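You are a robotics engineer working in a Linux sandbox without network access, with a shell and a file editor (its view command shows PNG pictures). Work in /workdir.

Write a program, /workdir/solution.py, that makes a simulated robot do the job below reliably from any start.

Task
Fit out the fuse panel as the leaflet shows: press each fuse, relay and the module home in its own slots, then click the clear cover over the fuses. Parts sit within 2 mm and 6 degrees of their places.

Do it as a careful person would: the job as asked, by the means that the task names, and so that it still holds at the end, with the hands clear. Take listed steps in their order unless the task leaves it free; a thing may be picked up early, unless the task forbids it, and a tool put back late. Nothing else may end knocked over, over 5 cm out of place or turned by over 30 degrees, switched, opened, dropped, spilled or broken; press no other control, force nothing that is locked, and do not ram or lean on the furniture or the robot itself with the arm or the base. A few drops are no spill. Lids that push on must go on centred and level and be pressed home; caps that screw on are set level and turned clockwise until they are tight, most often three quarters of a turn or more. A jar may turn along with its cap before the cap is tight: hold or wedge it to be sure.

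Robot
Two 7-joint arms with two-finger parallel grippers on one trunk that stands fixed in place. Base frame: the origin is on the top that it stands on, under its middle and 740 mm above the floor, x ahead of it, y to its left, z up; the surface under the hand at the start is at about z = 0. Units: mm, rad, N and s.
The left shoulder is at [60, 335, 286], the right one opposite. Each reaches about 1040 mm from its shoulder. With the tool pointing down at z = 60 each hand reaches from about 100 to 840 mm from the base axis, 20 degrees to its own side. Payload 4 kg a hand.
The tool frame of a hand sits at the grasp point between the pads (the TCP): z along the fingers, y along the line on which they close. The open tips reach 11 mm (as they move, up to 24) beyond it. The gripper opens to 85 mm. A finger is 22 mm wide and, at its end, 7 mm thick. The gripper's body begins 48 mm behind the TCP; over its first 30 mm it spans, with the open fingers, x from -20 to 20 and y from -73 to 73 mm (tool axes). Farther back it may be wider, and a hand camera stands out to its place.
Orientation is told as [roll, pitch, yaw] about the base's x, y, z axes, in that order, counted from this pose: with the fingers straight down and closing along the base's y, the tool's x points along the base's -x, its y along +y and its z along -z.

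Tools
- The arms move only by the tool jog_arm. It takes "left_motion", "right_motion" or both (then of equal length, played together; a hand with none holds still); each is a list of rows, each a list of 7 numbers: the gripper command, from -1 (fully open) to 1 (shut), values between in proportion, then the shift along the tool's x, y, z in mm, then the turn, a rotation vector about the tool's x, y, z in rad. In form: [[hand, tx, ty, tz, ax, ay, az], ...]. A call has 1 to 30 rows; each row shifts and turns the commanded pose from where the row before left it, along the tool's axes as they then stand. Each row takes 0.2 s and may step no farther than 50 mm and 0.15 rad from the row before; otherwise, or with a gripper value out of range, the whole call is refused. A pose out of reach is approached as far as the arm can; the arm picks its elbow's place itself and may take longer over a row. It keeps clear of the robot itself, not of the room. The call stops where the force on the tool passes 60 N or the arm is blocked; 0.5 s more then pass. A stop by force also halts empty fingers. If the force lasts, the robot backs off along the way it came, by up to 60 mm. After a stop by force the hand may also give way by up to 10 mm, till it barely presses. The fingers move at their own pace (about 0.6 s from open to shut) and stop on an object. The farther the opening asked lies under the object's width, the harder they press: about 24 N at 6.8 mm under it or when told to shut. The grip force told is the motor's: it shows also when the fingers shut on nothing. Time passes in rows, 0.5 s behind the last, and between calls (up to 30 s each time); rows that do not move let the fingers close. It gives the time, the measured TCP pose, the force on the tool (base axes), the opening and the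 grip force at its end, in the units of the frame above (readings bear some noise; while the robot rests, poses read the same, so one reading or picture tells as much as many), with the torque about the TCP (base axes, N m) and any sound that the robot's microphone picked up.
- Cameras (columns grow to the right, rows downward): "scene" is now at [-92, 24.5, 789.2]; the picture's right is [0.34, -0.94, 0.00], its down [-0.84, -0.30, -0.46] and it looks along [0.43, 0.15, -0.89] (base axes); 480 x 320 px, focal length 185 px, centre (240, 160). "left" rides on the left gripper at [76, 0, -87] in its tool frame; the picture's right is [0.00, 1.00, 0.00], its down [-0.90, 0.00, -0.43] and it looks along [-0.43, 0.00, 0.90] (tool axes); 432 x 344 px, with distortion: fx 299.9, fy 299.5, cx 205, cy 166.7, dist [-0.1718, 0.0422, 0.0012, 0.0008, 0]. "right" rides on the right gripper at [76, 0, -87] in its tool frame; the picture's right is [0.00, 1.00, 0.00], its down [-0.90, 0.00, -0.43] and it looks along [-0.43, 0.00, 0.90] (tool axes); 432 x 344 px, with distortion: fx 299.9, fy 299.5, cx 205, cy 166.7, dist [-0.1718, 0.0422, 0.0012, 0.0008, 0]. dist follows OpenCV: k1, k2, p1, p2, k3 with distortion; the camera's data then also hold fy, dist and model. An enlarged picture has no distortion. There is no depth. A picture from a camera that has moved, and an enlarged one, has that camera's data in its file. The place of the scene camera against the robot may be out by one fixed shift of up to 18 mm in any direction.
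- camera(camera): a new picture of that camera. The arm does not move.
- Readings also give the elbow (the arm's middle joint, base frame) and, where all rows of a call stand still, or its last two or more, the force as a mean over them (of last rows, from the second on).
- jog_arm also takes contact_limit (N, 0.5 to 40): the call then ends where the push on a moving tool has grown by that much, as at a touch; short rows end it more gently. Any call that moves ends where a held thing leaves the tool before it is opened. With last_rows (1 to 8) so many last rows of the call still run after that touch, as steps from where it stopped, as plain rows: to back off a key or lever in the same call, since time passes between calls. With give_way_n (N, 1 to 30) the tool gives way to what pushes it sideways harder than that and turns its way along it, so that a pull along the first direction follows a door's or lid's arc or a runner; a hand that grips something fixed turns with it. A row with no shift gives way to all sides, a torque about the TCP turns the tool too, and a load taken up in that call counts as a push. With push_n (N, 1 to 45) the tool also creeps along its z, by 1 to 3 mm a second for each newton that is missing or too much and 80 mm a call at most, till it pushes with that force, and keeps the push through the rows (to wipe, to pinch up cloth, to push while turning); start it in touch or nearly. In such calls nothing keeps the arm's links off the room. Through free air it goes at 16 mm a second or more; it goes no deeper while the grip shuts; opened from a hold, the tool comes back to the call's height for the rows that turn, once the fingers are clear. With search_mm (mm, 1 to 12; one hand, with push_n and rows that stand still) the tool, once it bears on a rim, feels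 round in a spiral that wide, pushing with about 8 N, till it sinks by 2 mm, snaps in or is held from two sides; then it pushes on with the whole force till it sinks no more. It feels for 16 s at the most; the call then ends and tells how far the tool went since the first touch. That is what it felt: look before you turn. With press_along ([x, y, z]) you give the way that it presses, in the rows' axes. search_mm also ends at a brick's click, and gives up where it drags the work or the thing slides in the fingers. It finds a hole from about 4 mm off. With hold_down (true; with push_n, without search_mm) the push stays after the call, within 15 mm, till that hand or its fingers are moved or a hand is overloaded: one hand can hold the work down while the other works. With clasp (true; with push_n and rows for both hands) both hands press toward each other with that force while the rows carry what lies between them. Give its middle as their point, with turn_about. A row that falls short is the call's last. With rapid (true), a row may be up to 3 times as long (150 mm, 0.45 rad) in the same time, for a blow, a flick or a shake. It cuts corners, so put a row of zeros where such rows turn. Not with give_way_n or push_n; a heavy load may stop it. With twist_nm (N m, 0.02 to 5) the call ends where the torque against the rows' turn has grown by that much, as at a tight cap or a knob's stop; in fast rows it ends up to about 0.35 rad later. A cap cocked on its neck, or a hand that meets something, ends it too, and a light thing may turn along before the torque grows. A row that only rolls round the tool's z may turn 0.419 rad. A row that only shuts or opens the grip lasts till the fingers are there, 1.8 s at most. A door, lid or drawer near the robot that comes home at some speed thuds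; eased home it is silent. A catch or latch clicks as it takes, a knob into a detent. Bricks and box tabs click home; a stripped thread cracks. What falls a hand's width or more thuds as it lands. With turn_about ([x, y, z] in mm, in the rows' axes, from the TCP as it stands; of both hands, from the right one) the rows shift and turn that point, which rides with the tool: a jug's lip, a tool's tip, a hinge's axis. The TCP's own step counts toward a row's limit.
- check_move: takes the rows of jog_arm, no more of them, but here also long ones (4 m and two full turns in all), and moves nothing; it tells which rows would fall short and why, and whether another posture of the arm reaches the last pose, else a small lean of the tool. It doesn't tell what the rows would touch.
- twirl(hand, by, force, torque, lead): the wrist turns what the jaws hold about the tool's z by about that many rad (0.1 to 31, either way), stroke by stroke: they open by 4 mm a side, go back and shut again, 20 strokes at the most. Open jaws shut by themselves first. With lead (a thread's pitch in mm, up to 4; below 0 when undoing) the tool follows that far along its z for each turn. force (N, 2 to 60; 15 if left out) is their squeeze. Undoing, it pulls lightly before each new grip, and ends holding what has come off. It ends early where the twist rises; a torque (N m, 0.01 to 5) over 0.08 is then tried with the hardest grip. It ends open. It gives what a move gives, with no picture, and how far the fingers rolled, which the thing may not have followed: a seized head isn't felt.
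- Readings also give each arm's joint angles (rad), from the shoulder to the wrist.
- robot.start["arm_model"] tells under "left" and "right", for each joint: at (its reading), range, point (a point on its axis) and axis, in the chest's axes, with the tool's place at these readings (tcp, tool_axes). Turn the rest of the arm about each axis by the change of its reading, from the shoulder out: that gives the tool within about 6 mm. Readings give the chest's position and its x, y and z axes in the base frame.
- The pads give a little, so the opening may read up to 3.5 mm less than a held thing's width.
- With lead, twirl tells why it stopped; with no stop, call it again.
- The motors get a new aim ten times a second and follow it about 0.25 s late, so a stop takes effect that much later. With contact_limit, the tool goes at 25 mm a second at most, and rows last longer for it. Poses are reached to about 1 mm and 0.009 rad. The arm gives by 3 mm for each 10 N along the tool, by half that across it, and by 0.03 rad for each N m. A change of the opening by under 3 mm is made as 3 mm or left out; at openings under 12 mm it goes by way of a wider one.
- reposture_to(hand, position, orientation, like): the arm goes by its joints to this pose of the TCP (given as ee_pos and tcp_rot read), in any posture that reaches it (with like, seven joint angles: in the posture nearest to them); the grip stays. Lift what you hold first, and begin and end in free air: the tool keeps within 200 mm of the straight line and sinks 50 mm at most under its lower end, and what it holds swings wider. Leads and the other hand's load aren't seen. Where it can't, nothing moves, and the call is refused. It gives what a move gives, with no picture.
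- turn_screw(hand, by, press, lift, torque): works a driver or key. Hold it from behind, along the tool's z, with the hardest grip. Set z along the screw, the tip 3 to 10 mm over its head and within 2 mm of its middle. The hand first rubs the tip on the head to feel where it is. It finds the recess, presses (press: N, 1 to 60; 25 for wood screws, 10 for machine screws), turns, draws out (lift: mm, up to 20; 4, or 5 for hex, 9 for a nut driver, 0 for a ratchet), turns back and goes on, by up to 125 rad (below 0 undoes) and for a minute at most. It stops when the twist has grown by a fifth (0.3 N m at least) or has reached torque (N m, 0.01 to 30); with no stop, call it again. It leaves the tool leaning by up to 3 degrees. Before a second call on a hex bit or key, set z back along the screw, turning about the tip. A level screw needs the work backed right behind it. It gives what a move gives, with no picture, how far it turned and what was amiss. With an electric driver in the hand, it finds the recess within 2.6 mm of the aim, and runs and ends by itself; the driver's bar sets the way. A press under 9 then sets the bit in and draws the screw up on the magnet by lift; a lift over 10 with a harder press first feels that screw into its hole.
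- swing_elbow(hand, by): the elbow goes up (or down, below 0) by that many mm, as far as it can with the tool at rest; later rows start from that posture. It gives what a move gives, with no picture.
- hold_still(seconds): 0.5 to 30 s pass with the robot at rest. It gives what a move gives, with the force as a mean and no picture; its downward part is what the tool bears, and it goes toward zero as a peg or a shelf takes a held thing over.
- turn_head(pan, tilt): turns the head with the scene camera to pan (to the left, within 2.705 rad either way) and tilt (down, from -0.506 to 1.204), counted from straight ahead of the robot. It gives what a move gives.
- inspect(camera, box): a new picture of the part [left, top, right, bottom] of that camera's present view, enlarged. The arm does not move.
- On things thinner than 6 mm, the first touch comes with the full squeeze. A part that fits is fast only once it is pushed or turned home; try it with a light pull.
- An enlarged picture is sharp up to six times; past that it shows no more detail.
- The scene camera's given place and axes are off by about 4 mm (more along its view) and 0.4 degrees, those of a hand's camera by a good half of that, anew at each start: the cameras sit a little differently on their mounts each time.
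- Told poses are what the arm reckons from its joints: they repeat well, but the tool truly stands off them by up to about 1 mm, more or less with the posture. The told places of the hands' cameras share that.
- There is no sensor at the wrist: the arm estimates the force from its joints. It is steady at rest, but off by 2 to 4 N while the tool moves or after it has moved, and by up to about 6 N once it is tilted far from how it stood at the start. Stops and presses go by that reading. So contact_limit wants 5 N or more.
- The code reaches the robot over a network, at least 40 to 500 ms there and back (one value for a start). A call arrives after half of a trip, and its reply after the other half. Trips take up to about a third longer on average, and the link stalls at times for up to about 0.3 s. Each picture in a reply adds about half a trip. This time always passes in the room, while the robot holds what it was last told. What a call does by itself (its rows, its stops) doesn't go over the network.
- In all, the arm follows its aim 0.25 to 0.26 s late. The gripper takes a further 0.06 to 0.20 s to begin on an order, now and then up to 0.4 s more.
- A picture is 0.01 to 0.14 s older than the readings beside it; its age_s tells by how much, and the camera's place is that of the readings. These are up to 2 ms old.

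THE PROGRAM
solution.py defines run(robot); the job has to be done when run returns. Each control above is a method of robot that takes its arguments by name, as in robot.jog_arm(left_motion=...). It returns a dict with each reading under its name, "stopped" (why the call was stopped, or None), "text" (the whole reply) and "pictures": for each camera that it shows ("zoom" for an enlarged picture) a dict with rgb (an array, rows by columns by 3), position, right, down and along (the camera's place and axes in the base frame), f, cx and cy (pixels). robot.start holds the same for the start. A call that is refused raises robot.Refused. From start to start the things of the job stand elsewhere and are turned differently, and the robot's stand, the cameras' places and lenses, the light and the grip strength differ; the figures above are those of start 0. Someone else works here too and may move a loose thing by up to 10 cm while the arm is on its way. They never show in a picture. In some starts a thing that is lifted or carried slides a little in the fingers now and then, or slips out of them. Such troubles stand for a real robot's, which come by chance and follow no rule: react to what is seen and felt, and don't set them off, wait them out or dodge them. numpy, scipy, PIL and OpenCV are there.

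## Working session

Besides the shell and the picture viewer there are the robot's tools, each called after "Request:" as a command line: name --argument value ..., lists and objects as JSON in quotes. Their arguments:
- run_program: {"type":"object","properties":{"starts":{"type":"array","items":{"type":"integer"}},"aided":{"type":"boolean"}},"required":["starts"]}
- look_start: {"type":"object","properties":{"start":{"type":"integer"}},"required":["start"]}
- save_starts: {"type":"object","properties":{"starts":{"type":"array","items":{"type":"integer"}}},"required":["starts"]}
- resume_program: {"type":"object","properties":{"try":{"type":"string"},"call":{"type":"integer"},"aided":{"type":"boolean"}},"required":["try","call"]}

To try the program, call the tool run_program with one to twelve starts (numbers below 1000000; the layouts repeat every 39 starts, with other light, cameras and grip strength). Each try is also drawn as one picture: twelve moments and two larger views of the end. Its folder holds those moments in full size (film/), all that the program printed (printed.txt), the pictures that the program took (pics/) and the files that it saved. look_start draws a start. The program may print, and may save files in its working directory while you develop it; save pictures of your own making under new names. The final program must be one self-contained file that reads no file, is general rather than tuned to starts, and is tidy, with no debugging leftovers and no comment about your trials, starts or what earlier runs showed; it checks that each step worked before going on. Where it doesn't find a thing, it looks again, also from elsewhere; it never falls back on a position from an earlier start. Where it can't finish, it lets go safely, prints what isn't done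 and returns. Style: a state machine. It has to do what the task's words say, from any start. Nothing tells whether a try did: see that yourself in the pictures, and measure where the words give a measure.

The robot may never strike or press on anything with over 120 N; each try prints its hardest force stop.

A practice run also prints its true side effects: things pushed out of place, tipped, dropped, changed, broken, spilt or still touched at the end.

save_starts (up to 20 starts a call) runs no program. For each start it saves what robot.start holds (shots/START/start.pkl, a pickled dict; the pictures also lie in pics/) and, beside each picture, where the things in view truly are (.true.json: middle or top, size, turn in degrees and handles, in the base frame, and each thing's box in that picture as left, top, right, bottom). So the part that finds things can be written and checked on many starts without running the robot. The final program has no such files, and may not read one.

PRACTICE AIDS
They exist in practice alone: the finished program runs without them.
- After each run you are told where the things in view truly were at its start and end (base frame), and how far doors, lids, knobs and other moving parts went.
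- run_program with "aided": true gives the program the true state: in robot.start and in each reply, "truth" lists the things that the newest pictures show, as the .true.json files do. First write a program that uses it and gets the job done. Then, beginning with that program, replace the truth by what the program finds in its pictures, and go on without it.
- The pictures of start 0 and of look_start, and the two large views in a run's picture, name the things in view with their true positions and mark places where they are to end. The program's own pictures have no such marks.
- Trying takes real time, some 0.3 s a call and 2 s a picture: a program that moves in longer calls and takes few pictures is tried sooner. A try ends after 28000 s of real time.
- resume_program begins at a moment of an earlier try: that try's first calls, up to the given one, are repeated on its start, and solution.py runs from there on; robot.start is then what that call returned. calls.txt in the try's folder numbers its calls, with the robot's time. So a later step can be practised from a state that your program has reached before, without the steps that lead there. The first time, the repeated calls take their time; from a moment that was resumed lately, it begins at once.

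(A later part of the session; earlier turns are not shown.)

Request:
resume_program --try "runs/014_start39" --call 129 --aided true

```text
start 39: the program ran to its end; ended at 289 s after 79 calls; force stops 0; side effects: fuse green is still touched; picture: runs/015_start39/film.png
truly, at the start (base frame, mm): red fuse middle [446.0, 232.0, 2.0], turned -110.0 degrees; orange fuse middle [389.0, 449.0, 2.0], turned 73.0 degrees; yellow fuse middle [423.0, 109.0, 2.0], turned 114.0 degrees; black relay middle [415.0, 49.0, 14.0], turned -55.0 degrees; blue relay middle [318.0, -171.0, 14.0], turned -49.0 degrees; black relay middle [177.0, 62.0, 14.0], turned -139.0 degrees; flasher relay middle [450.0, 175.0, 15.0], turned -73.0 degrees; ignition module middle [449.0, -54.0, 12.0], turned -87.0 degrees; fuse cover middle [375.0, 315.0, 18.0], turned -84.0 degrees; ignition holder middle [377.0, -52.0, 7.0], turned -90.0 degrees; relay holder middle [264.0, -62.0, 7.0], turned -90.0 degrees; fuse panel leaflet middle [599.0, 131.0, 133.0], turned -88.0 degrees; fuse holder middle [268.0, 333.0, 7.0], turned -90.0 degrees; red banded input gear middle [312.0, -252.0, 10.0], turned -90.0 degrees; input shaft middle [442.0, -325.0, 59.0], turned -90.0 degrees; yellow banded input gear middle [357.0, -317.0, 10.0], turned -90.0 degrees
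truly, at the end (base frame, mm): red fuse middle [384.0, 27.0, 2.0], turned 75.0 degrees; orange fuse middle [320.0, 192.0, 24.0], turned 85.0 degrees; green fuse middle [260.0, 155.0, 41.0], turned 90.0 degrees; yellow fuse middle [423.0, 109.0, 2.0], turned 114.0 degrees; blue fuse middle [202.0, 245.0, 4.0], turned 28.0 degrees; purple fuse middle [132.0, 255.0, 2.0], turned 104.0 degrees; black relay middle [415.0, 49.0, 14.0], turned 86.0 degrees; blue relay middle [318.0, -171.0, 14.0], turned -49.0 degrees; black relay middle [177.0, 62.0, 14.0], turned -139.0 degrees; flasher relay middle [450.0, 175.0, 15.0], turned -73.0 degrees; fuse cover middle [375.0, 315.0, 18.0], turned -84.0 degrees; fuse holder middle [268.0, 333.0, 7.0], turned -90.0 degrees; relay holder middle [264.0, -62.0, 7.0], turned -90.0 degrees; ignition holder middle [377.0, -52.0, 7.0], turned -90.0 degrees; fuse panel leaflet middle [599.0, 131.0, 133.0], turned -88.0 degrees; red banded input gear middle [312.0, -252.0, 10.0], turned -90.0 degrees
```

```bash
cd /workdir && cat runs/015_start39/log.txt | cut -c1-220 && cat solution.py
```

```text
[1] ff 27.0 5.2
[9] 0 -2 [ 0.12 -2.57  8.76] [ 0.19 -1.57  5.29] [-0.8  1.7  2.8] [ 0.15 -1.6   5.23] [-1.3  1.1  5.8]
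[18] 0 -1.4 [-0.79 -1.28  9.07] [-0.48 -1.45  5.25] [-0.6  0.8  2.7] [-0.22 -0.9   4.63] [-1.2  1.1  5.7]
[27] 0 -0.8 [ 0.92 -1.41  8.6 ] [ 0.61 -0.38  5.98] [-0.2 -0.1  3. ] [ 0.62 -0.35  4.77] [-0.8  0.1  6.4]
[36] 0 -0.2 [-0.29  0.02  8.58] [-0.15  0.52  5.27] [-0.6  0.6  3.5] [0.16 0.59 4.54] [-1.  -0.3  6.9]
[45] 0 0.4 [-0.06  0.48  8.55] [-0.11  0.81  5.04] [-0.4  2.8  1.9] [0.03 0.61 4.32] [-1.1  0.8  6.2]
[54] 0 1 [-0.05  1.01  8.04] [-0.15  1.41  5.44] [-1.2  1.5  3. ] [-0.1   1.69  4.95] [-1.7  0.1  6.1]
[63] -0.7 -0.5 [-0.95 -1.64  8.57] [-0.53 -0.99  5.82] [0.4 1.9 2.8] [-0.85 -0.52  4.65] [-0.5  0.5  6.8]
[72] 0.7 -0.5 [ 0.22 -0.76  9.  ] [ 0.18 -0.25  5.09] [0.  1.4 3.2] [-0.04 -0.3   4.47] [-0.5  1.8  6.7]
[75] 0.5 26.5 5.2
[77] 2 15.8 5.2
[79] 0 26.9 5.2
import sys,os; sys.path.insert(0,'/workdir')
from core import *
from devlog import *
import pickle
def run(robot):
    st=dict(robot.start); st['pictures']=pickle.load(open('/workdir/shots/0/start.pkl','rb'))['pictures']
    robot=Wrap(robot); robot.start=st
    B=Hand(robot,dict(st),'right'); B.asked_opening=0
    B.picture((0,0,28),18); T0=B.pose; O=np.array([-.24,.35,9.25])
    log('ff',B.readings['right_finger_force'],B.opening)
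    for dx,dy in [(0,-2),(0,-1.4),(0,-.8),(0,-.2),(0,.4),(0,1),(-.7,-.5),(.7,-.5)]:
        S=pose(np.array([dx,dy,8.5])-O)@T0
        B.move(shift(z=5)@S); B.picture((0,0,28),18); B.move(S); B.picture((0,0,28),18); a=B.pose[:3,3]-T0[:3,3]+O
        out=[]
        for n in (3,7):
            B.jog([np.zeros(6)]*6,push_n=n); p=B.picture((0,0,28),12); out+=[B.pose[:3,3]-T0[:3,3]+O,B.force]
        show(View(p,np.eye(4)),[],str((dx,dy)))
        log(dx,dy,a,*out)
        B.move(shift(z=8)@B.pose)
    for w in(0.5,2,0):
        B.grip(w); B.jog([np.zeros(6)]*3); log(w,B.readings['right_finger_force'],B.opening)
```

```bash
cd /workdir && wc -l src/*.py && cat src/10_math.py src/20_shape.py src/40_models.py
```

```text
   85 src/10_math.py
  113 src/20_shape.py
  182 src/30_fit.py
  169 src/40_models.py
  181 src/50_hand.py
   59 src/60_bench.py
   89 src/70_grasp.py
  273 src/80_job.py
 1151 total
"""Fits out the fuse panel.

The parts lie on their sides. One hand picks a part up from above and offers it to the other, which takes it by its
top, plugs it in and presses it home. Every pose comes from fitting a solid model of the thing to picture edges.
Poses are 4 x 4 matrices; lengths are in mm, angles in rad.
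"""
import copy
import functools
import itertools
import re

import cv2
import numpy as np
from scipy.spatial.transform import Rotation

PI = np.pi
X, Y, Z = np.eye(3)


# ---------------------------------------------------------------------------------------------------------- poses

def pose(place=(0, 0, 0), axes=None):
    matrix = np.eye(4)
    matrix[:3, 3] = place
    if axes is not None:
        matrix[:3, :3] = axes
    return matrix


def shift(x=0.0, y=0.0, z=0.0):
    return pose((x, y, z))


def turn(axis, angle):
    return pose(axes=Rotation.from_rotvec(np.asarray(axis, float) * angle).as_matrix())


def frame(place, x_axis, z_axis):
    """The pose with this z axis whose x axis comes nearest to the given one."""
    z_axis = unit(z_axis)
    y_axis = unit(np.cross(z_axis, x_axis))
    return pose(place, np.column_stack([np.cross(y_axis, z_axis), y_axis, z_axis]))


def pointing_down(place, heading):
    """The pose of a tool that points down, with its x axis (the camera's side) toward the heading."""
    return frame(place, toward(heading), -Z)


def toward(heading):
    return np.array([np.cos(heading), np.sin(heading), 0.0])


def heading_of(vector):
    return np.arctan2(vector[1], vector[0])


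def inverse(matrix):
    return pose(-matrix[:3, :3].T @ matrix[:3, 3], matrix[:3, :3].T)


def apply(matrix, points):
    return np.asarray(points, float) @ matrix[:3, :3].T + matrix[:3, 3]


def rotvec(axes):
    return Rotation.from_matrix(axes[:3, :3]).as_rotvec()


def length(vectors):
    return np.linalg.norm(vectors, axis=-1)


def unit(vectors):
    vectors = np.asarray(vectors, float)
    return vectors / np.maximum(length(vectors), 1e-9)[..., None]


def wrap(angle):
    return (angle + PI) % (2 * PI) - PI


def apart(a, b, point=(0, 0, 0)):
    """How far a point of a body lies apart in two poses, and the angle between them."""
    return length(apply(a, point) - apply(b, point)), length(rotvec(a[:3, :3].T @ b[:3, :3]))


# --------------------------------------------------------------------------------------------------- solid models

class Shape:
    """Convex solids and flat marks, with sample points along all their edges. `rolling` tells how freely a round
    thing may be turned about its z axis."""

    def __init__(self, spacing, rolling=0.0):
        self.spacing, self.rolling = spacing, rolling
        self.samples = np.zeros((0, 16))
        self.planes = np.zeros((0, 4))
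        self.first_plane = []
        self.corners = np.zeros((0, 3))

    def edge(self, a, b, normal_a, normal_b, radius=0.0, smooth=False, weight=1.0, key=False):
        span = length(b - a)
        count = max(1, int((span - 2 * radius) / self.spacing + 0.51))
        along = radius + (np.arange(count) + 0.5) / count * (span - 2 * radius)
        weight *= min(1.0, span / self.spacing)
        rest = np.r_[(b - a) / span, normal_a, normal_b, radius, smooth, weight, key]
        rows = np.column_stack([a + along[:, None] * (b - a) / span, np.tile(rest, (count, 1))])
        self.samples = np.vstack([self.samples, rows])

    def solid(self, low, high, smooth=False, **style):
        """The hull of two matching rings of corners; a smooth one shows its side edges only as an outline."""
        low, high = np.asarray(low, float), np.asarray(high, float)
        middle = (low.mean(0) + high.mean(0)) / 2
        lid = np.cross(low[1] - low[0], low[2] - low[1])
        normals = unit(np.vstack([np.cross(np.roll(low, -1, 0) - low, high - low), lid, lid]))
        anchors = np.vstack([low, low[0], high[0]])
        normals *= np.sign(((anchors - middle) * normals).sum(1))[:, None]
        self.first_plane.append(len(self.planes))
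        self.planes = np.vstack([self.planes, np.column_stack([normals, (anchors * normals).sum(1)])])
        if style.get("weight", 1) > 0:
            self.corners = np.vstack([self.corners, low, high])
        for i in range(len(low)):
            j = (i + 1) % len(low)
            self.edge(low[i], low[j], normals[i], normals[-2], **style)
            self.edge(high[i], high[j], normals[i], normals[-1], **style)
            self.edge(low[j], high[j], normals[i], normals[j], smooth=smooth, **style)
        return self

    def box(self, size_x, size_y, bottom, top, x=0.0, y=0.0, **style):
        return self.solid(rectangle(size_x, size_y, bottom, x, y), rectangle(size_x, size_y, top, x, y), **style)

    def cone(self, low_radius, high_radius, bottom, top, x=0.0, y=0.0, **style):
        angles = np.arange(28) * 2 * PI / 28
        ring = np.column_stack([np.cos(angles), np.sin(angles), 0 * angles])
        return self.solid(ring * low_radius + (x, y, bottom), ring * high_radius + (x, y, top), smooth=True, **style)

    def blade(self, x, y, across, width, reach, thickness, bevel):
        """A flat contact that points down from z = 0 and is wide along `across`."""
        half = width / 2
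        outline = [(-half, 0), (-half, bevel - reach), (bevel - half, -reach),
                   (half - bevel, -reach), (half, bevel - reach), (half, 0)]
        ring = np.array([(x, y, 0) + across * side + Z * depth for side, depth in outline])
        offset = np.cross(across, Z) * thickness / 2
        return self.solid(ring - offset, ring + offset, key=True)

    def mark(self, size_x, size_y, z, x=0.0, y=0.0, **style):
        ring = rectangle(size_x, size_y, z, x, y)
        for i in range(4):
            self.edge(ring[i - 1], ring[i], Z, Z, **style)
        return self

    @property
    def middle(self):
        return (self.corners.min(0) + self.corners.max(0)) / 2

    def hides(self, points, eye, margin=0.0):
        """Which points are hidden from the eye by the solids, grown by the margin."""
        slope = unit(eye - points) @ self.planes[:, :3].T
        slope[np.abs(slope) < 1e-9] = 1e-9
        reach = (self.planes[:, 3] + margin - 0.02 - points @ self.planes[:, :3].T) / slope
        enter = np.maximum.reduceat(np.where(slope < 0, reach, 0), self.first_plane, axis=1)
        leave = np.minimum.reduceat(np.where(slope > 0, reach, 1e6), self.first_plane, axis=1)
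        return (leave - np.maximum(enter, 0) > 0.01).any(1)

    def clearance(self, points):
        """About how far each point lies outside the solids (below 0: inside)."""
        heights = points @ self.planes[:, :3].T - self.planes[:, 3]
        return np.maximum.reduceat(heights, self.first_plane, axis=1).min(1)

    def seen_from(self, eye):
        """Points, directions, weights and key flags of the edge samples that show from the eye."""
        rows = self.samples[(self.samples[:, 14] > 0)]
        sight = eye - rows[:, :3]
        faces = ((sight * rows[:, 6:9]).sum(1) > 0).astype(int) + ((sight * rows[:, 9:12]).sum(1) > 0)
        keep = (faces == 1) | ((faces == 2) & (rows[:, 13] == 0))
        keep[keep] = ~self.hides(rows[keep, :3], eye)
        rows, sight, outline = rows[keep], sight[keep], faces[keep] == 1
        outward = rows[:, 6:9] + rows[:, 9:12]
        bend = (rows[:, 6:9] * rows[:, 9:12]).sum(1, keepdims=True)
        sideways = unit(np.cross(rows[:, 3:6], sight))
        sideways *= np.sign((sideways * outward).sum(1))[:, None]
        bulge = np.where(outline[:, None], sideways, unit(outward)) - outward / (1 + bend)
        crease = np.where(outline | (bend[:, 0] > 0.999), 1.0, 0.35)
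        return rows[:, :3] + rows[:, 12:13] * bulge, rows[:, 3:6], rows[:, 14] * crease, rows[:, 15] > 0


def clearance(shape, where, others):
    """About the least distance from a shape to any of the others, given as pairs of shape and pose."""
    least = 1e3
    for other, there in others:
        across = inverse(there) @ where
        least = min(least, other.clearance(apply(across, shape.samples[:, :3])).min(),
                    shape.clearance(apply(inverse(across), other.samples[:, :3])).min())
    return least


def rectangle(size_x, size_y, z, x=0.0, y=0.0):
    return np.array([(x + i * size_x / 2, y + j * size_y / 2, z) for i, j in ((-1, -1), (1, -1), (1, 1), (-1, 1))])


# ------------------------------------------------------------------------------------------- the things of the job
# A part's frame lies in the middle of its seating face, z up, x and y along the panel's axes when it is plugged in.

RELAY_BLADES = ((0, 8.4, X), (0, -8.4, X), (-8.4, 0, X), (8, 0, Y))
FLASHER_BLADES = ((-2, 7.5, X), (-2, -7.5, X), (7, 0, Y))
FUSE_BLADES = ((0, 4.65, Y), (0, -4.65, Y))
MODULE_PLUGS = ((10, 20), (-14, 11))
PANEL_TOP, BLOCK_TOP, BLOCK_PLACE = 22.0, 29.0, (-29, 45)


class Kind:
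    """What is known of one sort of part: its model, its body's size, how far its contacts reach, the turns about its
    axis in which it may lie, and how much of its body the picking and the plugging hand cover."""

    def __init__(self, shape, size, reach, rolls, pick_cover, plug_cover):
        self.shape, self.size, self.reach, self.rolls = shape, np.array(size, float), reach, rolls
        self.pick_cover, self.plug_cover = pick_cover, plug_cover
        self.height = self.size[2]
        self.centre = np.array([0, 0, self.height / 2])
        self.radius = length(shape.corners - self.centre).max()


def with_blades(shape, blades, *measures):
    for x, y, across in blades:
        shape.blade(x, y, across, *measures)
    return shape


def fuse_shape():
    shape = Shape(0.9).box(4.4, 18.3, 0, 10.2, radius=0.4).box(5.4, 19.1, 10.2, 12.3, radius=0.4)
    return with_blades(shape, FUSE_BLADES, 5.2, 6.5, 0.65, 1.1)


def relay_shape():
    return with_blades(Shape(1.6).box(28, 28, 0, 26, radius=0.8), RELAY_BLADES, 6.3, 11, 0.8, 1.15)


def flasher_shape():
    shape = Shape(1.6, rolling=0.2).cone(15.3, 15.3, 0, 3).cone(15, 15, 3, 32).cone(15, 13, 32, 34)
    return with_blades(shape, FLASHER_BLADES, 6.3, 11, 0.8, 1.15)


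def module_shape():
    shape = Shape(2.5).box(24, 58, 0, 44, radius=1.5)
    for y, width in MODULE_PLUGS:
        shape.box(10, width, -11, 0, y=y, radius=0.5, key=True)
    return shape


def cover_shape():
    return Shape(3.0).box(55.6, 87.6, 0, 23).box(8, 48, 23, 35, radius=1.0, key=True)


FUSE = Kind(fuse_shape(), (4.4, 18.3, 12.3), 6.5, [0], 5.5, 5.5)
RELAY = Kind(relay_shape(), (28, 28, 26), 11, np.arange(4) * PI / 2, 10.5, 13)
FLASHER = Kind(flasher_shape(), (30, 30, 34), 11, np.arange(12) * PI / 6, 14, 17)
MODULE = Kind(module_shape(), (24, 58, 44), 11, [0, PI], 20, 20)
COVER = Kind(cover_shape(), (55.6, 87.6, 35), 0, [0], 0, 10)
RIB_SIZE = np.array([8.0, 48.0, 12.0])

# The leaflet's steps in their order: name, kind, colour and seat in the panel's frame.
LEAFLET = (
    ("red fuse (LAMP 10)", FUSE, "red", (-14, 72, BLOCK_TOP)),
    ("orange fuse (DIAL 5)", FUSE, "orange", (-14, 45, BLOCK_TOP)),
    ("green fuse (MAIN 30)", FUSE, "green", (-14, 18, BLOCK_TOP)),
    ("yellow fuse (FAN 20)", FUSE, "yellow", (-40, 72, BLOCK_TOP)),
    ("blue fuse (IGN 15)", FUSE, "blue", (-40, 45, BLOCK_TOP)),
    ("purple fuse (TAIL 3)", FUSE, "purple", (-40, 18, BLOCK_TOP)),
    ("black relay (START)", RELAY, "grey", (33, 72, PANEL_TOP)),
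    ("blue relay (BEAM)", RELAY, "blue", (33, 26, PANEL_TOP)),
    ("black relay (HORN)", RELAY, "grey", (33, -20, PANEL_TOP)),
    ("ignition module", MODULE, "orange", (-25, -56, PANEL_TOP)),
    ("flasher relay", FLASHER, "grey", (33, -70, PANEL_TOP)),
    ("fuse cover", COVER, "grey", (*BLOCK_PLACE, PANEL_TOP)),
)


def panel_shape():
    """The panel with the mouths of its slots; its frame lies on the bench under its middle, x toward the relays."""
    shape = Shape(2.0).box(120, 192, 4, PANEL_TOP).box(50, 82, PANEL_TOP, BLOCK_TOP, *BLOCK_PLACE)
    shape.samples[shape.samples[:, 2] < PANEL_TOP - 0.1, 14] = 0
    shape.box(127, 226, 0, 4, radius=1.0, weight=0.1)
    for _, kind, _, (x, y, z) in LEAFLET:
        blades = {FUSE: FUSE_BLADES, RELAY: RELAY_BLADES, FLASHER: FLASHER_BLADES}.get(kind, ())
        wide, narrow = (8.0, 3.6) if kind is FUSE else (8.85, 3.3)
        for blade_x, blade_y, across in blades:
            size = (wide, narrow) if across is X else (narrow, wide)
            shape.mark(*size, z, x + blade_x, y + blade_y, key=True)
        for plug_y, width in MODULE_PLUGS if kind is MODULE else ():
            shape.mark(13.1, width + 2.3, z, x, y + plug_y, key=True)
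    return shape


def fixture_shape():
    """The panel, its bolts and the three wooden holders beside it, as obstacles."""
    shape = Shape(3.0).box(120, 192, 4, PANEL_TOP).box(50, 82, PANEL_TOP, BLOCK_TOP, *BLOCK_PLACE).box(127, 226, 0, 4)
    for x, y in itertools.product((-51, 51), (-104.5, 104.5)):
        shape.box(10, 10, 4, 9, x, y)
    return shape.box(108, 108, 0, 14, -10, -200).box(52, 88, 0, 14, 103, -190).box(116, 96, 0, 14, -6, 195)


def stand_shape():
    """The bench with the feet of the head's post and of the two arms."""
    shape = Shape(2000.0).box(3000, 3000, -50, 0)
    shape.spacing = 10.0
    return shape.cone(52, 52, 0, 400).cone(48, 48, 0, 400, 60, 330).cone(48, 48, 0, 400, 60, -330)


def leaflet_shape():
    """The leaning sheet; its frame lies in the middle of its foot, x toward its back."""
    return Shape(8.0).solid(rectangle(200, 420, 0, x=100), rectangle(4, 420, 265, x=137))


PANEL, FIXTURE, STAND, SHEET = panel_shape(), fixture_shape(), stand_shape(), leaflet_shape()


# ------------------------------------------------------------------------------------------------------ the gripper

PAD_HALF, PAD_ROUND = 11.0, 5.2
CAMERA_MOUNT = frame((76, 0, -87), Y, (-0.4302, 0, 0.9027))


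def tip_depth(opening):
    """How far the fingertips reach beyond the TCP."""
    return np.sqrt(58.1 ** 2 - (opening / 2 - 5.2) ** 2) - 33.5


def add_pads(shape, opening, tip, layers, facets):
    arc = [(PAD_HALF + PAD_ROUND * (np.cos(a) - 1), tip + PAD_ROUND * (np.sin(a) - 1))
           for a in np.linspace(0, PI / 2, facets + 1)]
    outline = [(PAD_HALF, tip - 37.45)] + arc + [(-x, z) for x, z in arc[::-1]] + [(-PAD_HALF, tip - 37.45)]
    for side, layer in itertools.product((-1, 1), layers):
        shape.solid(*([(x, side * (opening / 2 + depth), z) for x, z in outline] for depth in layer), smooth=True)
    return shape


def add_hand(shape, opening):
    """Adds the pads' backings, the knuckles, the gripper's body, the camera and the wrist."""
    tip = tip_depth(opening)
    shape.spacing = 4.0
    for side in (-1, 1):
        shape.box(15, 7.5, tip - 37.5, tip - 6, y=side * (opening / 2 + 10.4), weight=0)
        shape.box(39, 28, tip - 62, tip - 35, y=side * (opening / 2 + 17), weight=0)
    shape.spacing = 12.0
    shape.box(40, 132, -85, -48, weight=0).box(76, 76, -150, -78, weight=0).box(88, 88, -330, -150, weight=0)
    return shape


def pad_shape(opening):
    """The hand as a camera sees it: only the pads have edges to be fitted."""
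    tip = tip_depth(opening)
    shape = add_pads(Shape(1.2), opening, tip, ((0.1, 1.6), (1.6, 6.7)), 6)
    heel = shape.samples[:, 2] < tip - 37.4
    shape.samples[heel, 13] = 0
    shape.samples[heel & (shape.samples[:, 0] < PAD_HALF - 0.1), 14] = 0
    return add_hand(shape, opening)


@functools.lru_cache(maxsize=64)
def hand_shape(opening, trim=0.0):
    """The room that the hand takes up, with its fingertips shorter by `trim`."""
    return add_hand(add_pads(Shape(2.0), opening, tip_depth(opening) - trim, ((0, 6.7),), 2), opening)


@functools.lru_cache(maxsize=64)
def whole_hand_shape(opening, trim=0.0):
    return copy.deepcopy(hand_shape(opening, trim)).box(66, 50, -128, -72, x=68)
```

```bash
cd /workdir && cat src/30_fit.py src/50_hand.py
```

```text
# --------------------------------------------------------------------------------------- fitting models to pictures

class View:
    """An undistorted picture with its camera's pose and the things known to stand in front of it."""

    def __init__(self, picture, camera, blockers=()):
        self.rgb = np.ascontiguousarray(picture["rgb"])
        self.focal = picture["f"]
        self.centre = np.array([picture["cx"], picture["cy"]]) - 0.5
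        self.camera = camera
        self.blockers = list(blockers)
        self.size = np.array(self.rgb.shape[1::-1])
        red, green, blue = np.moveaxis(np.log(self.rgb.astype(np.float32) + 18), 2, 0)
        self.tones = np.dstack([(red + green + blue) / 3, 1.2 * (red - green), 1.2 * (blue - (red + green) / 2)])
        self.blurs = {}

    @property
    def eye(self):
        return self.camera[:3, 3]

    def moved(self, by, blockers=()):
        """The same view told in another frame, with further blockers given in that frame."""
        view = copy.copy(self)
        view.camera = by @ self.camera
        view.blockers = [(shape, by @ where) for shape, where in self.blockers] + list(blockers)
        return view

    def blurred(self, sigma):
        if sigma not in self.blurs:
            self.blurs[sigma] = cv2.GaussianBlur(self.tones, (0, 0), sigma)
        return self.blurs[sigma]

    def project(self, points):
        local = (np.asarray(points, float) - self.eye) @ self.camera[:3, :3]
        return self.centre + self.focal * local[..., :2] / np.maximum(local[..., 2:], 1)

    def pixel_size(self, points):
        return (points - self.eye) @ self.camera[:3, 2] / self.focal

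    def on_level(self, pixels, height):
        """Where the rays through these pixels meet a horizontal plane."""
        slopes = (np.asarray(pixels, float) - self.centre) / self.focal
        rays = np.concatenate([slopes, np.ones_like(slopes[..., :1])], -1) @ self.camera[:3, :3].T
        return self.eye + rays * (height - self.eye[2]) / np.minimum(rays[..., 2:], -1e-3)

    def shows(self, points, border=3):
        pixels = self.project(points)
        clear = ((pixels > border) & (pixels < self.size - 1 - border)).all(1)
        for shape, where in self.blockers:
            back = inverse(where)
            clear &= ~shape.hides(apply(back, points), apply(back, self.eye), 0.8)
        return clear

    def edges_of(self, shape, where):
        """Points, pixels, pixel normals, weights and key flags of a model's visible edge samples."""
        points, along, weights, keys = shape.seen_from(apply(inverse(where), self.eye))
        points = apply(where, points)
        clear = self.shows(points)
        points, along = points[clear], along[clear] @ where[:3, :3].T
        pixels = self.project(points)
        run = self.project(points + 0.1 * along) - pixels
        weights = weights[clear] * np.minimum(1, length(run) * 10 * self.pixel_size(points))
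        return points, pixels, unit(run[:, ::-1] * (1, -1)), weights, keys[clear]

    def find_edges(self, pixels, normals, reach):
        """For each sample the offset along its normal to the likeliest edge within reach, and its strength (0 to 1)."""
        sigma = 1.2 if reach < 9 else 2.0
        steps = np.arange(-int(reach) - 3, int(reach) + 4)
        across = pixels[:, None] + steps[:, None] * normals[:, None]
        along = normals[:, None, ::-1] * (1, -1)
        lanes = [cv2.remap(self.blurred(sigma), (across + along * side).astype(np.float32), None, cv2.INTER_LINEAR,
                           borderMode=cv2.BORDER_REPLICATE) for side in (-2, 0, 2)]
        profile = sum(lanes) / 3
        slope = length(profile[:, 2:] - profile[:, :-2])
        skew = length(lanes[2] - lanes[0])[:, 2:-2] / 2
        before, peak, after = slope[:, :-2], slope[:, 1:-1], slope[:, 2:]
        height = np.maximum(peak - 0.7 * skew, 0) * sigma / 1.2
        strength = height ** 2 / (height ** 2 + 0.035 ** 2) * ((peak >= before) & (peak > after))
        merit = strength * (height + 1e-6) ** 0.25 * np.exp(-0.5 * (steps[2:-2] / (0.6 * reach)) ** 2)
        best = np.arange(len(pixels)), merit.argmax(1)
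        curve = np.maximum(2 * peak[best] - before[best] - after[best], 1e-6)
        return steps[2:-2][best[1]] + np.clip((after[best] - before[best]) / (2 * curve), -0.5, 0.5), strength[best]


class Fit:
    """A fitted pose, with the share of all edges, and of the contacts' edges, that the pictures bear out."""

    def __init__(self, shape, views, where):
        self.pose = where
        hits, weights, keys = [np.zeros(0)], [np.zeros(0)], [np.zeros(0, bool)]
        for view in views:
            points, pixels, normals, weight, key = view.edges_of(shape, where)
            if len(points):
                slack = max(1.0, 0.22 / view.pixel_size(points).mean())
                offsets, strengths = view.find_edges(pixels, normals, 2 * slack)
                hits.append(strengths * np.exp(-0.5 * (offsets / slack) ** 2))
                weights.append(weight)
                keys.append(key)
        hits, weights, keys = np.concatenate(hits), np.concatenate(weights), np.concatenate(keys)
        self.score = hits @ weights / (weights.sum() + 3)
        self.key_score = hits[keys] @ weights[keys] / (weights[keys].sum() + 1)
        self.merit = self.score + 0.5 * self.key_score


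def refine(shape, views, guess, spread, reach=2.0, prior=None):
    """Pulls a model onto the edges within `reach` mm. `spread` tells how far it may stray from the prior pose:
    three shifts and three turns, along the axes of the views' frame."""
    prior = guess if prior is None else prior
    leeway = np.diag(np.asarray(spread, float) ** 2)
    leeway[3:, 3:] += shape.rolling ** 2 * np.outer(guess[:3, 2], guess[:3, 2])
    where, stiffness = guess, np.linalg.inv(leeway)
    for span in (reach, reach, reach / 2, reach / 4, 0.0):
        matches = []
        for view in views:
            points, pixels, normals, weights, _ = view.edges_of(shape, where)
            if len(points) < 4:
                continue
            size = view.pixel_size(points).mean()
            pixel_span = max(span / size, 0.35 / size, 2.5)
            offsets, strengths = view.find_edges(pixels, normals, pixel_span)
            targets = pixels + offsets[:, None] * normals
            planes = np.column_stack([normals, -((targets - view.centre) * normals).sum(1) / view.focal])
            weights = weights * strengths * min(1, 40 / weights.sum()) / max(0.1, 0.5 * size) ** 2
            matches.append((apply(inverse(where), points), unit(planes) @ view.camera[:3, :3].T,
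                            np.tile(view.eye, (len(points), 1)), weights, np.full(len(points), pixel_span * size)))
        if not matches:
            break
        local, planes, eyes, weights, spans = (np.concatenate(column) for column in zip(*matches))
        for tightness in (0.6, 0.4, 0.3):
            points, pivot = apply(where, local), apply(where, shape.middle)
            misses = ((points - eyes) * planes).sum(1)
            trust = weights / (1 + (misses / (tightness * spans)) ** 2) ** 2
            slopes = np.hstack([planes, np.cross(points - pivot, planes)])
            strayed = np.r_[pivot - apply(prior, shape.middle), rotvec(where[:3, :3] @ prior[:3, :3].T)]
            step = -np.linalg.solve(slopes.T * trust @ slopes + stiffness,
                                    slopes.T @ (trust * misses) + stiffness @ strayed)
            where = pose(pivot + step[:3]) @ turn(step[3:], 1) @ pose(-pivot) @ where
    return Fit(shape, views, where)


def edge_maps(view, shrink, border):
    """Edge strength in eight directions, on a smaller copy of the picture with an empty border."""
    small = cv2.resize(view.blurred(1.2), None, fx=shrink, fy=shrink, interpolation=cv2.INTER_AREA)
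    by_x, by_y = (cv2.Sobel(small, cv2.CV_32F, i, 1 - i) / 8 for i in (1, 0))
    xx, xy, yy = (by_x * by_x).sum(2), (by_x * by_y).sum(2), (by_y * by_y).sum(2)
    maps = []
    for angle in np.arange(8) * PI / 8:
        across = np.maximum(xx * np.cos(angle) ** 2 + xy * np.sin(2 * angle) + yy * np.sin(angle) ** 2, 0)
        height = np.maximum(np.sqrt(across) - 1.3 * np.sqrt(np.maximum(xx + yy - across, 0)), 0)
        strength = cv2.GaussianBlur((height / (height + 0.035)).astype(np.float32), (0, 0), 0.9)
        maps.append(np.pad(strength, border))
    return np.array(maps)


def search(shape, views, guesses, radius, spread, slide=Z, keep=6):
    """Slides each guessed pose by up to `radius` across the plane normal to `slide`, and refines the best ones."""
    view, grain = views[0], length(np.ptp(shape.corners, axis=0)) / 70
    size = view.pixel_size(apply(guesses[0], shape.middle))
    shrink = min(1.0, size / grain)
    border = int(radius * shrink / size) + 2
    maps = edge_maps(view, shrink, border)
    moves = np.array([move for move in itertools.product(range(1 - border, border), repeat=2)
                      if np.hypot(*move) < border])
    ranked = []
    for guess in guesses:
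        _, pixels, normals, weights, _ = view.edges_of(shape, guess)
        if weights.sum() < 8:
            continue
        cells = np.round((pixels + 0.5) * shrink - 0.5).astype(int) + border
        sectors = np.round(np.arctan2(normals[:, 1], normals[:, 0]) * 8 / PI).astype(int) % 8
        index = (sectors * maps.shape[1] + cells[:, 1]) * maps.shape[2] + cells[:, 0]
        scores = weights @ maps.take(index[:, None] + moves @ (1, maps.shape[2]), mode="clip") / weights.sum()
        middle = apply(guess, shape.middle)
        ray = view.camera[:3, :3] @ np.r_[(view.project(middle) + moves[scores.argmax()] / shrink - view.centre)
                                          / view.focal, 1]
        landed = view.eye + ray * ((middle - view.eye) @ slide) / (ray @ slide)
        ranked.append((scores.max(), pose(landed - middle) @ guess))
    ranked.sort(key=lambda entry: -entry[0])
    fits = [refine(shape, views, guess, spread, 3 * grain) for _, guess in ranked[:keep]]
    return sorted(fits, key=lambda fit: -fit.merit) or [Fit(shape, [], guesses[0])]


# --------------------------------------------------------------------------------------------------------- one hand

TRANSIT_HEIGHT = 190.0
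WRIST_LENGTH = 309.5


class Setback(Exception):
    """A step did not work; the state machine decides how to go on."""


class Hand:
    """One arm with its gripper and camera."""

    def __init__(self, robot, readings, name):
        self.robot, self.readings, self.name = robot, readings, name
        self.side = 1 if name == "left" else -1
        self.shoulder = np.array([60.0, 335.0 * self.side, 286.0])
        self.lens = robot.start["pictures"][name]
        self.mount = CAMERA_MOUNT
        self.asked_opening = 85.0
        self.sighted = None
        self.heard = []
        self.rest = pointing_down(self.shoulder + (250, 230 * self.side, 60), 0.7 * self.side)

    @property
    def pose(self):
        """The tool's pose. A picture's camera data tell it more exactly than the readings do."""
        if self.sighted is not None:
            return self.sighted
        axes = Rotation.from_euler("xyz", self.readings[self.name + "_tcp_rot"]).as_matrix()
        return pose(self.readings[self.name + "_ee_pos"], axes * (-1, 1, -1))

    @property
    def opening(self):
        return self.readings[self.name + "_grip_width"]

    @property
    def force(self):
        return np.array(self.readings[self.name + "_ft_force"], float)

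    @property
    def shape(self):
        return hand_shape(round(self.opening, 1))

    def motion(self, rows):
        grip = 1 - 2 * self.asked_opening / 85
        return {self.name + "_motion": [[grip] + [float(value) for value in row] for row in rows]}

    def jog(self, rows, **options):
        """Plays the rows and tells why they were stopped, if they were."""
        for first in range(0, len(rows), 30):
            reply = self.robot.jog_arm(**self.motion(rows[first:first + 30]), **options)
            self.readings.update(reply)
            self.sighted = None
            self.heard += re.findall(r"snap|pop|click|thud", "".join(re.findall(r"heard:.*", reply["text"])))
            if reply["stopped"]:
                return reply["stopped"]
        return None

    def grip(self, opening):
        self.asked_opening = float(np.clip(opening, 0, 85))
        self.jog([np.zeros(6)])

    def move(self, *goals, pace=45.0, **options):
        """Goes through the poses on straight lines, `pace` mm a row at most."""
        return self.jog(rows_through(subdivided([self.pose, *goals], pace)), **options)

    def bearings(self, tool):
        """A pose told as the wrist's distance and heading from the shoulder, the TCP's height, the turn of the
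        wrist and the lean of the tool. Paths that are straight in these keep the joints within their ranges."""
        wrist = apply(tool, -WRIST_LENGTH * Z) - self.shoulder
        lean = unit(np.cross(-Z, tool[:3, 2])) * np.arccos(np.clip(-tool[2, 2], -1, 1))
        roll = wrap(heading_of((turn(lean, -1) @ tool)[:3, 0]) - heading_of(wrist))
        return np.r_[length(wrist[:2]), heading_of(wrist), tool[2, 3], roll, lean]

    def pose_at(self, bearings):
        distance, heading, height, roll = bearings[:4]
        tool = turn(bearings[4:], 1) @ pointing_down((0, 0, 0), heading + roll)
        place = self.shoulder + distance * toward(heading) + WRIST_LENGTH * tool[:3, 2]
        return pose((place[0], place[1], height)) @ tool

    def route(self, goal, height):
        """The poses of a way that rises to the height, swings round the shoulder and comes down to the goal."""
        start, end = self.bearings(self.pose), self.bearings(goal)
        wound = -self.side * self.readings[self.name + "_joint angles"][6]
        start[3] = wound + wrap(start[3] - wound)
        if abs(end[3] - start[3]) > PI and abs(end[3]) > 3.0:
            end[3] = start[3] + wrap(end[3] - start[3])
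        start[2], end[2] = max(start[2], height), max(end[2], height)
        count = 1 + int(length((end - start) * (0.01, 4, 0, 1.5, 2, 2, 2)))
        return [self.pose_at(start + (end - start) * k / count) for k in range(count + 1)] + [goal]

    def travel(self, goal, height=TRANSIT_HEIGHT):
        stopped = self.move(*self.route(goal, height))
        if not stopped and not self.is_at(goal):
            stopped = self.move(goal)
        if stopped or not self.is_at(goal):
            raise Setback(f"the {self.name} hand did not get where it was sent ({stopped})")

    def is_at(self, goal):
        distance, angle = apart(self.pose, goal)
        return distance < 4 and angle < 0.04

    def spans(self, tool, margin=0.0):
        """Whether the arm's length suits a pose."""
        return 250 + margin < length(apply(tool, -WRIST_LENGTH * Z) - self.shoulder) < 722 - margin

    def reaches(self, *goals):
        """Whether the arm can travel to the first pose and go on through the others."""
        if not all(self.spans(goal) for goal in goals):
            return False
        rows = rows_through([self.pose, *self.route(goals[0], TRANSIT_HEIGHT), *goals[1:]])
        try:
            return "fall short" not in self.robot.check_move(**self.motion(rows))["text"]
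        except self.robot.Refused:
            return False

    def park(self):
        if not self.is_at(self.rest):
            self.travel(self.rest)

    def picture(self, point, radius):
        """An enlarged picture of a ball round a point that is given in the tool's frame."""
        local = apply(inverse(self.mount), point)
        slope = local[:2] / max(local[2], 1)
        spread = min(slope @ slope, 2.0)
        bend = self.lens.get("dist", (0, 0))
        middle = (self.lens["cx"], self.lens["cy"]) + self.lens["f"] * slope * (
            1 + bend[0] * spread + bend[1] * spread ** 2)
        picture = enlarged(self.robot, self.name, middle, self.lens["f"] * radius / max(local[2], 1))
        self.sighted = frame(picture["position"], picture["right"], picture["along"]) @ inverse(CAMERA_MOUNT)
        return picture

    def look(self, point, radius, blockers=()):
        """A view of a ball round a point, in the base frame."""
        picture = self.picture(apply(inverse(self.pose), point), radius)
        return View(picture, self.pose @ self.mount, [(self.shape, self.pose), *blockers])

    def look_in_hand(self, point, radius):
        """The same in the tool's frame."""
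        return View(self.picture(point, radius), self.mount, [(self.shape, np.eye(4))])

    def calibrate(self):
        """Finds how the camera really sits on the gripper from pictures of the finger pads."""
        count = 0
        for opening in (60, 45, 85):
            self.grip(opening)
            view = View(self.picture((6, 0, 4), opening / 2 + 10), self.mount)
            guesses = [pose(self.mount[:3, 2] * depth) for depth in (-6, -3, 0, 3, 6)]
            fit = search(pad_shape(self.opening), [view], guesses, 2 if count else 8,
                         (4, 4, 4, 0.001, 0.001, 0.003), slide=self.mount[:3, 2])[0]
            if fit.score > 0.55:
                count += 1
                self.mount = turn(rotvec(fit.pose), -1 / count) @ pose(-fit.pose[:3, 3] / count) @ self.mount
        return count > 1


def enlarged(robot, camera, middle, half_height):
    size = np.array(robot.start["pictures"][camera]["rgb"].shape[1::-1])
    half = size / size[1] * np.clip(half_height, size[1] / 12, size[1] / 2)
    middle = np.clip(middle, half, size - half)
    box = [int(round(edge)) for edge in np.r_[middle - half, middle + half]]
    return robot.inspect(camera=camera, box=box)["pictures"]["zoom"]


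def subdivided(poses, pace):
    """The poses with enough others between them that each step makes a row."""
    steps = [poses[0]]
    for end in poses[1:]:
        start = steps[-1]
        twist, way = rotvec(start[:3, :3].T @ end[:3, :3]), end[:3, 3] - start[:3, 3]
        count = int(np.ceil(max(length(way) / pace, length(twist) / 0.145) - 1e-4))
        steps += [pose(way * k / count) @ start @ turn(twist, k / count) for k in range(1, count + 1)]
    return steps if len(steps) > 1 else steps * 2


def rows_through(poses):
    steps = [inverse(start) @ end for start, end in zip(poses, poses[1:])]
    return [np.r_[step[:3, 3], rotvec(step)] for step in steps]
```

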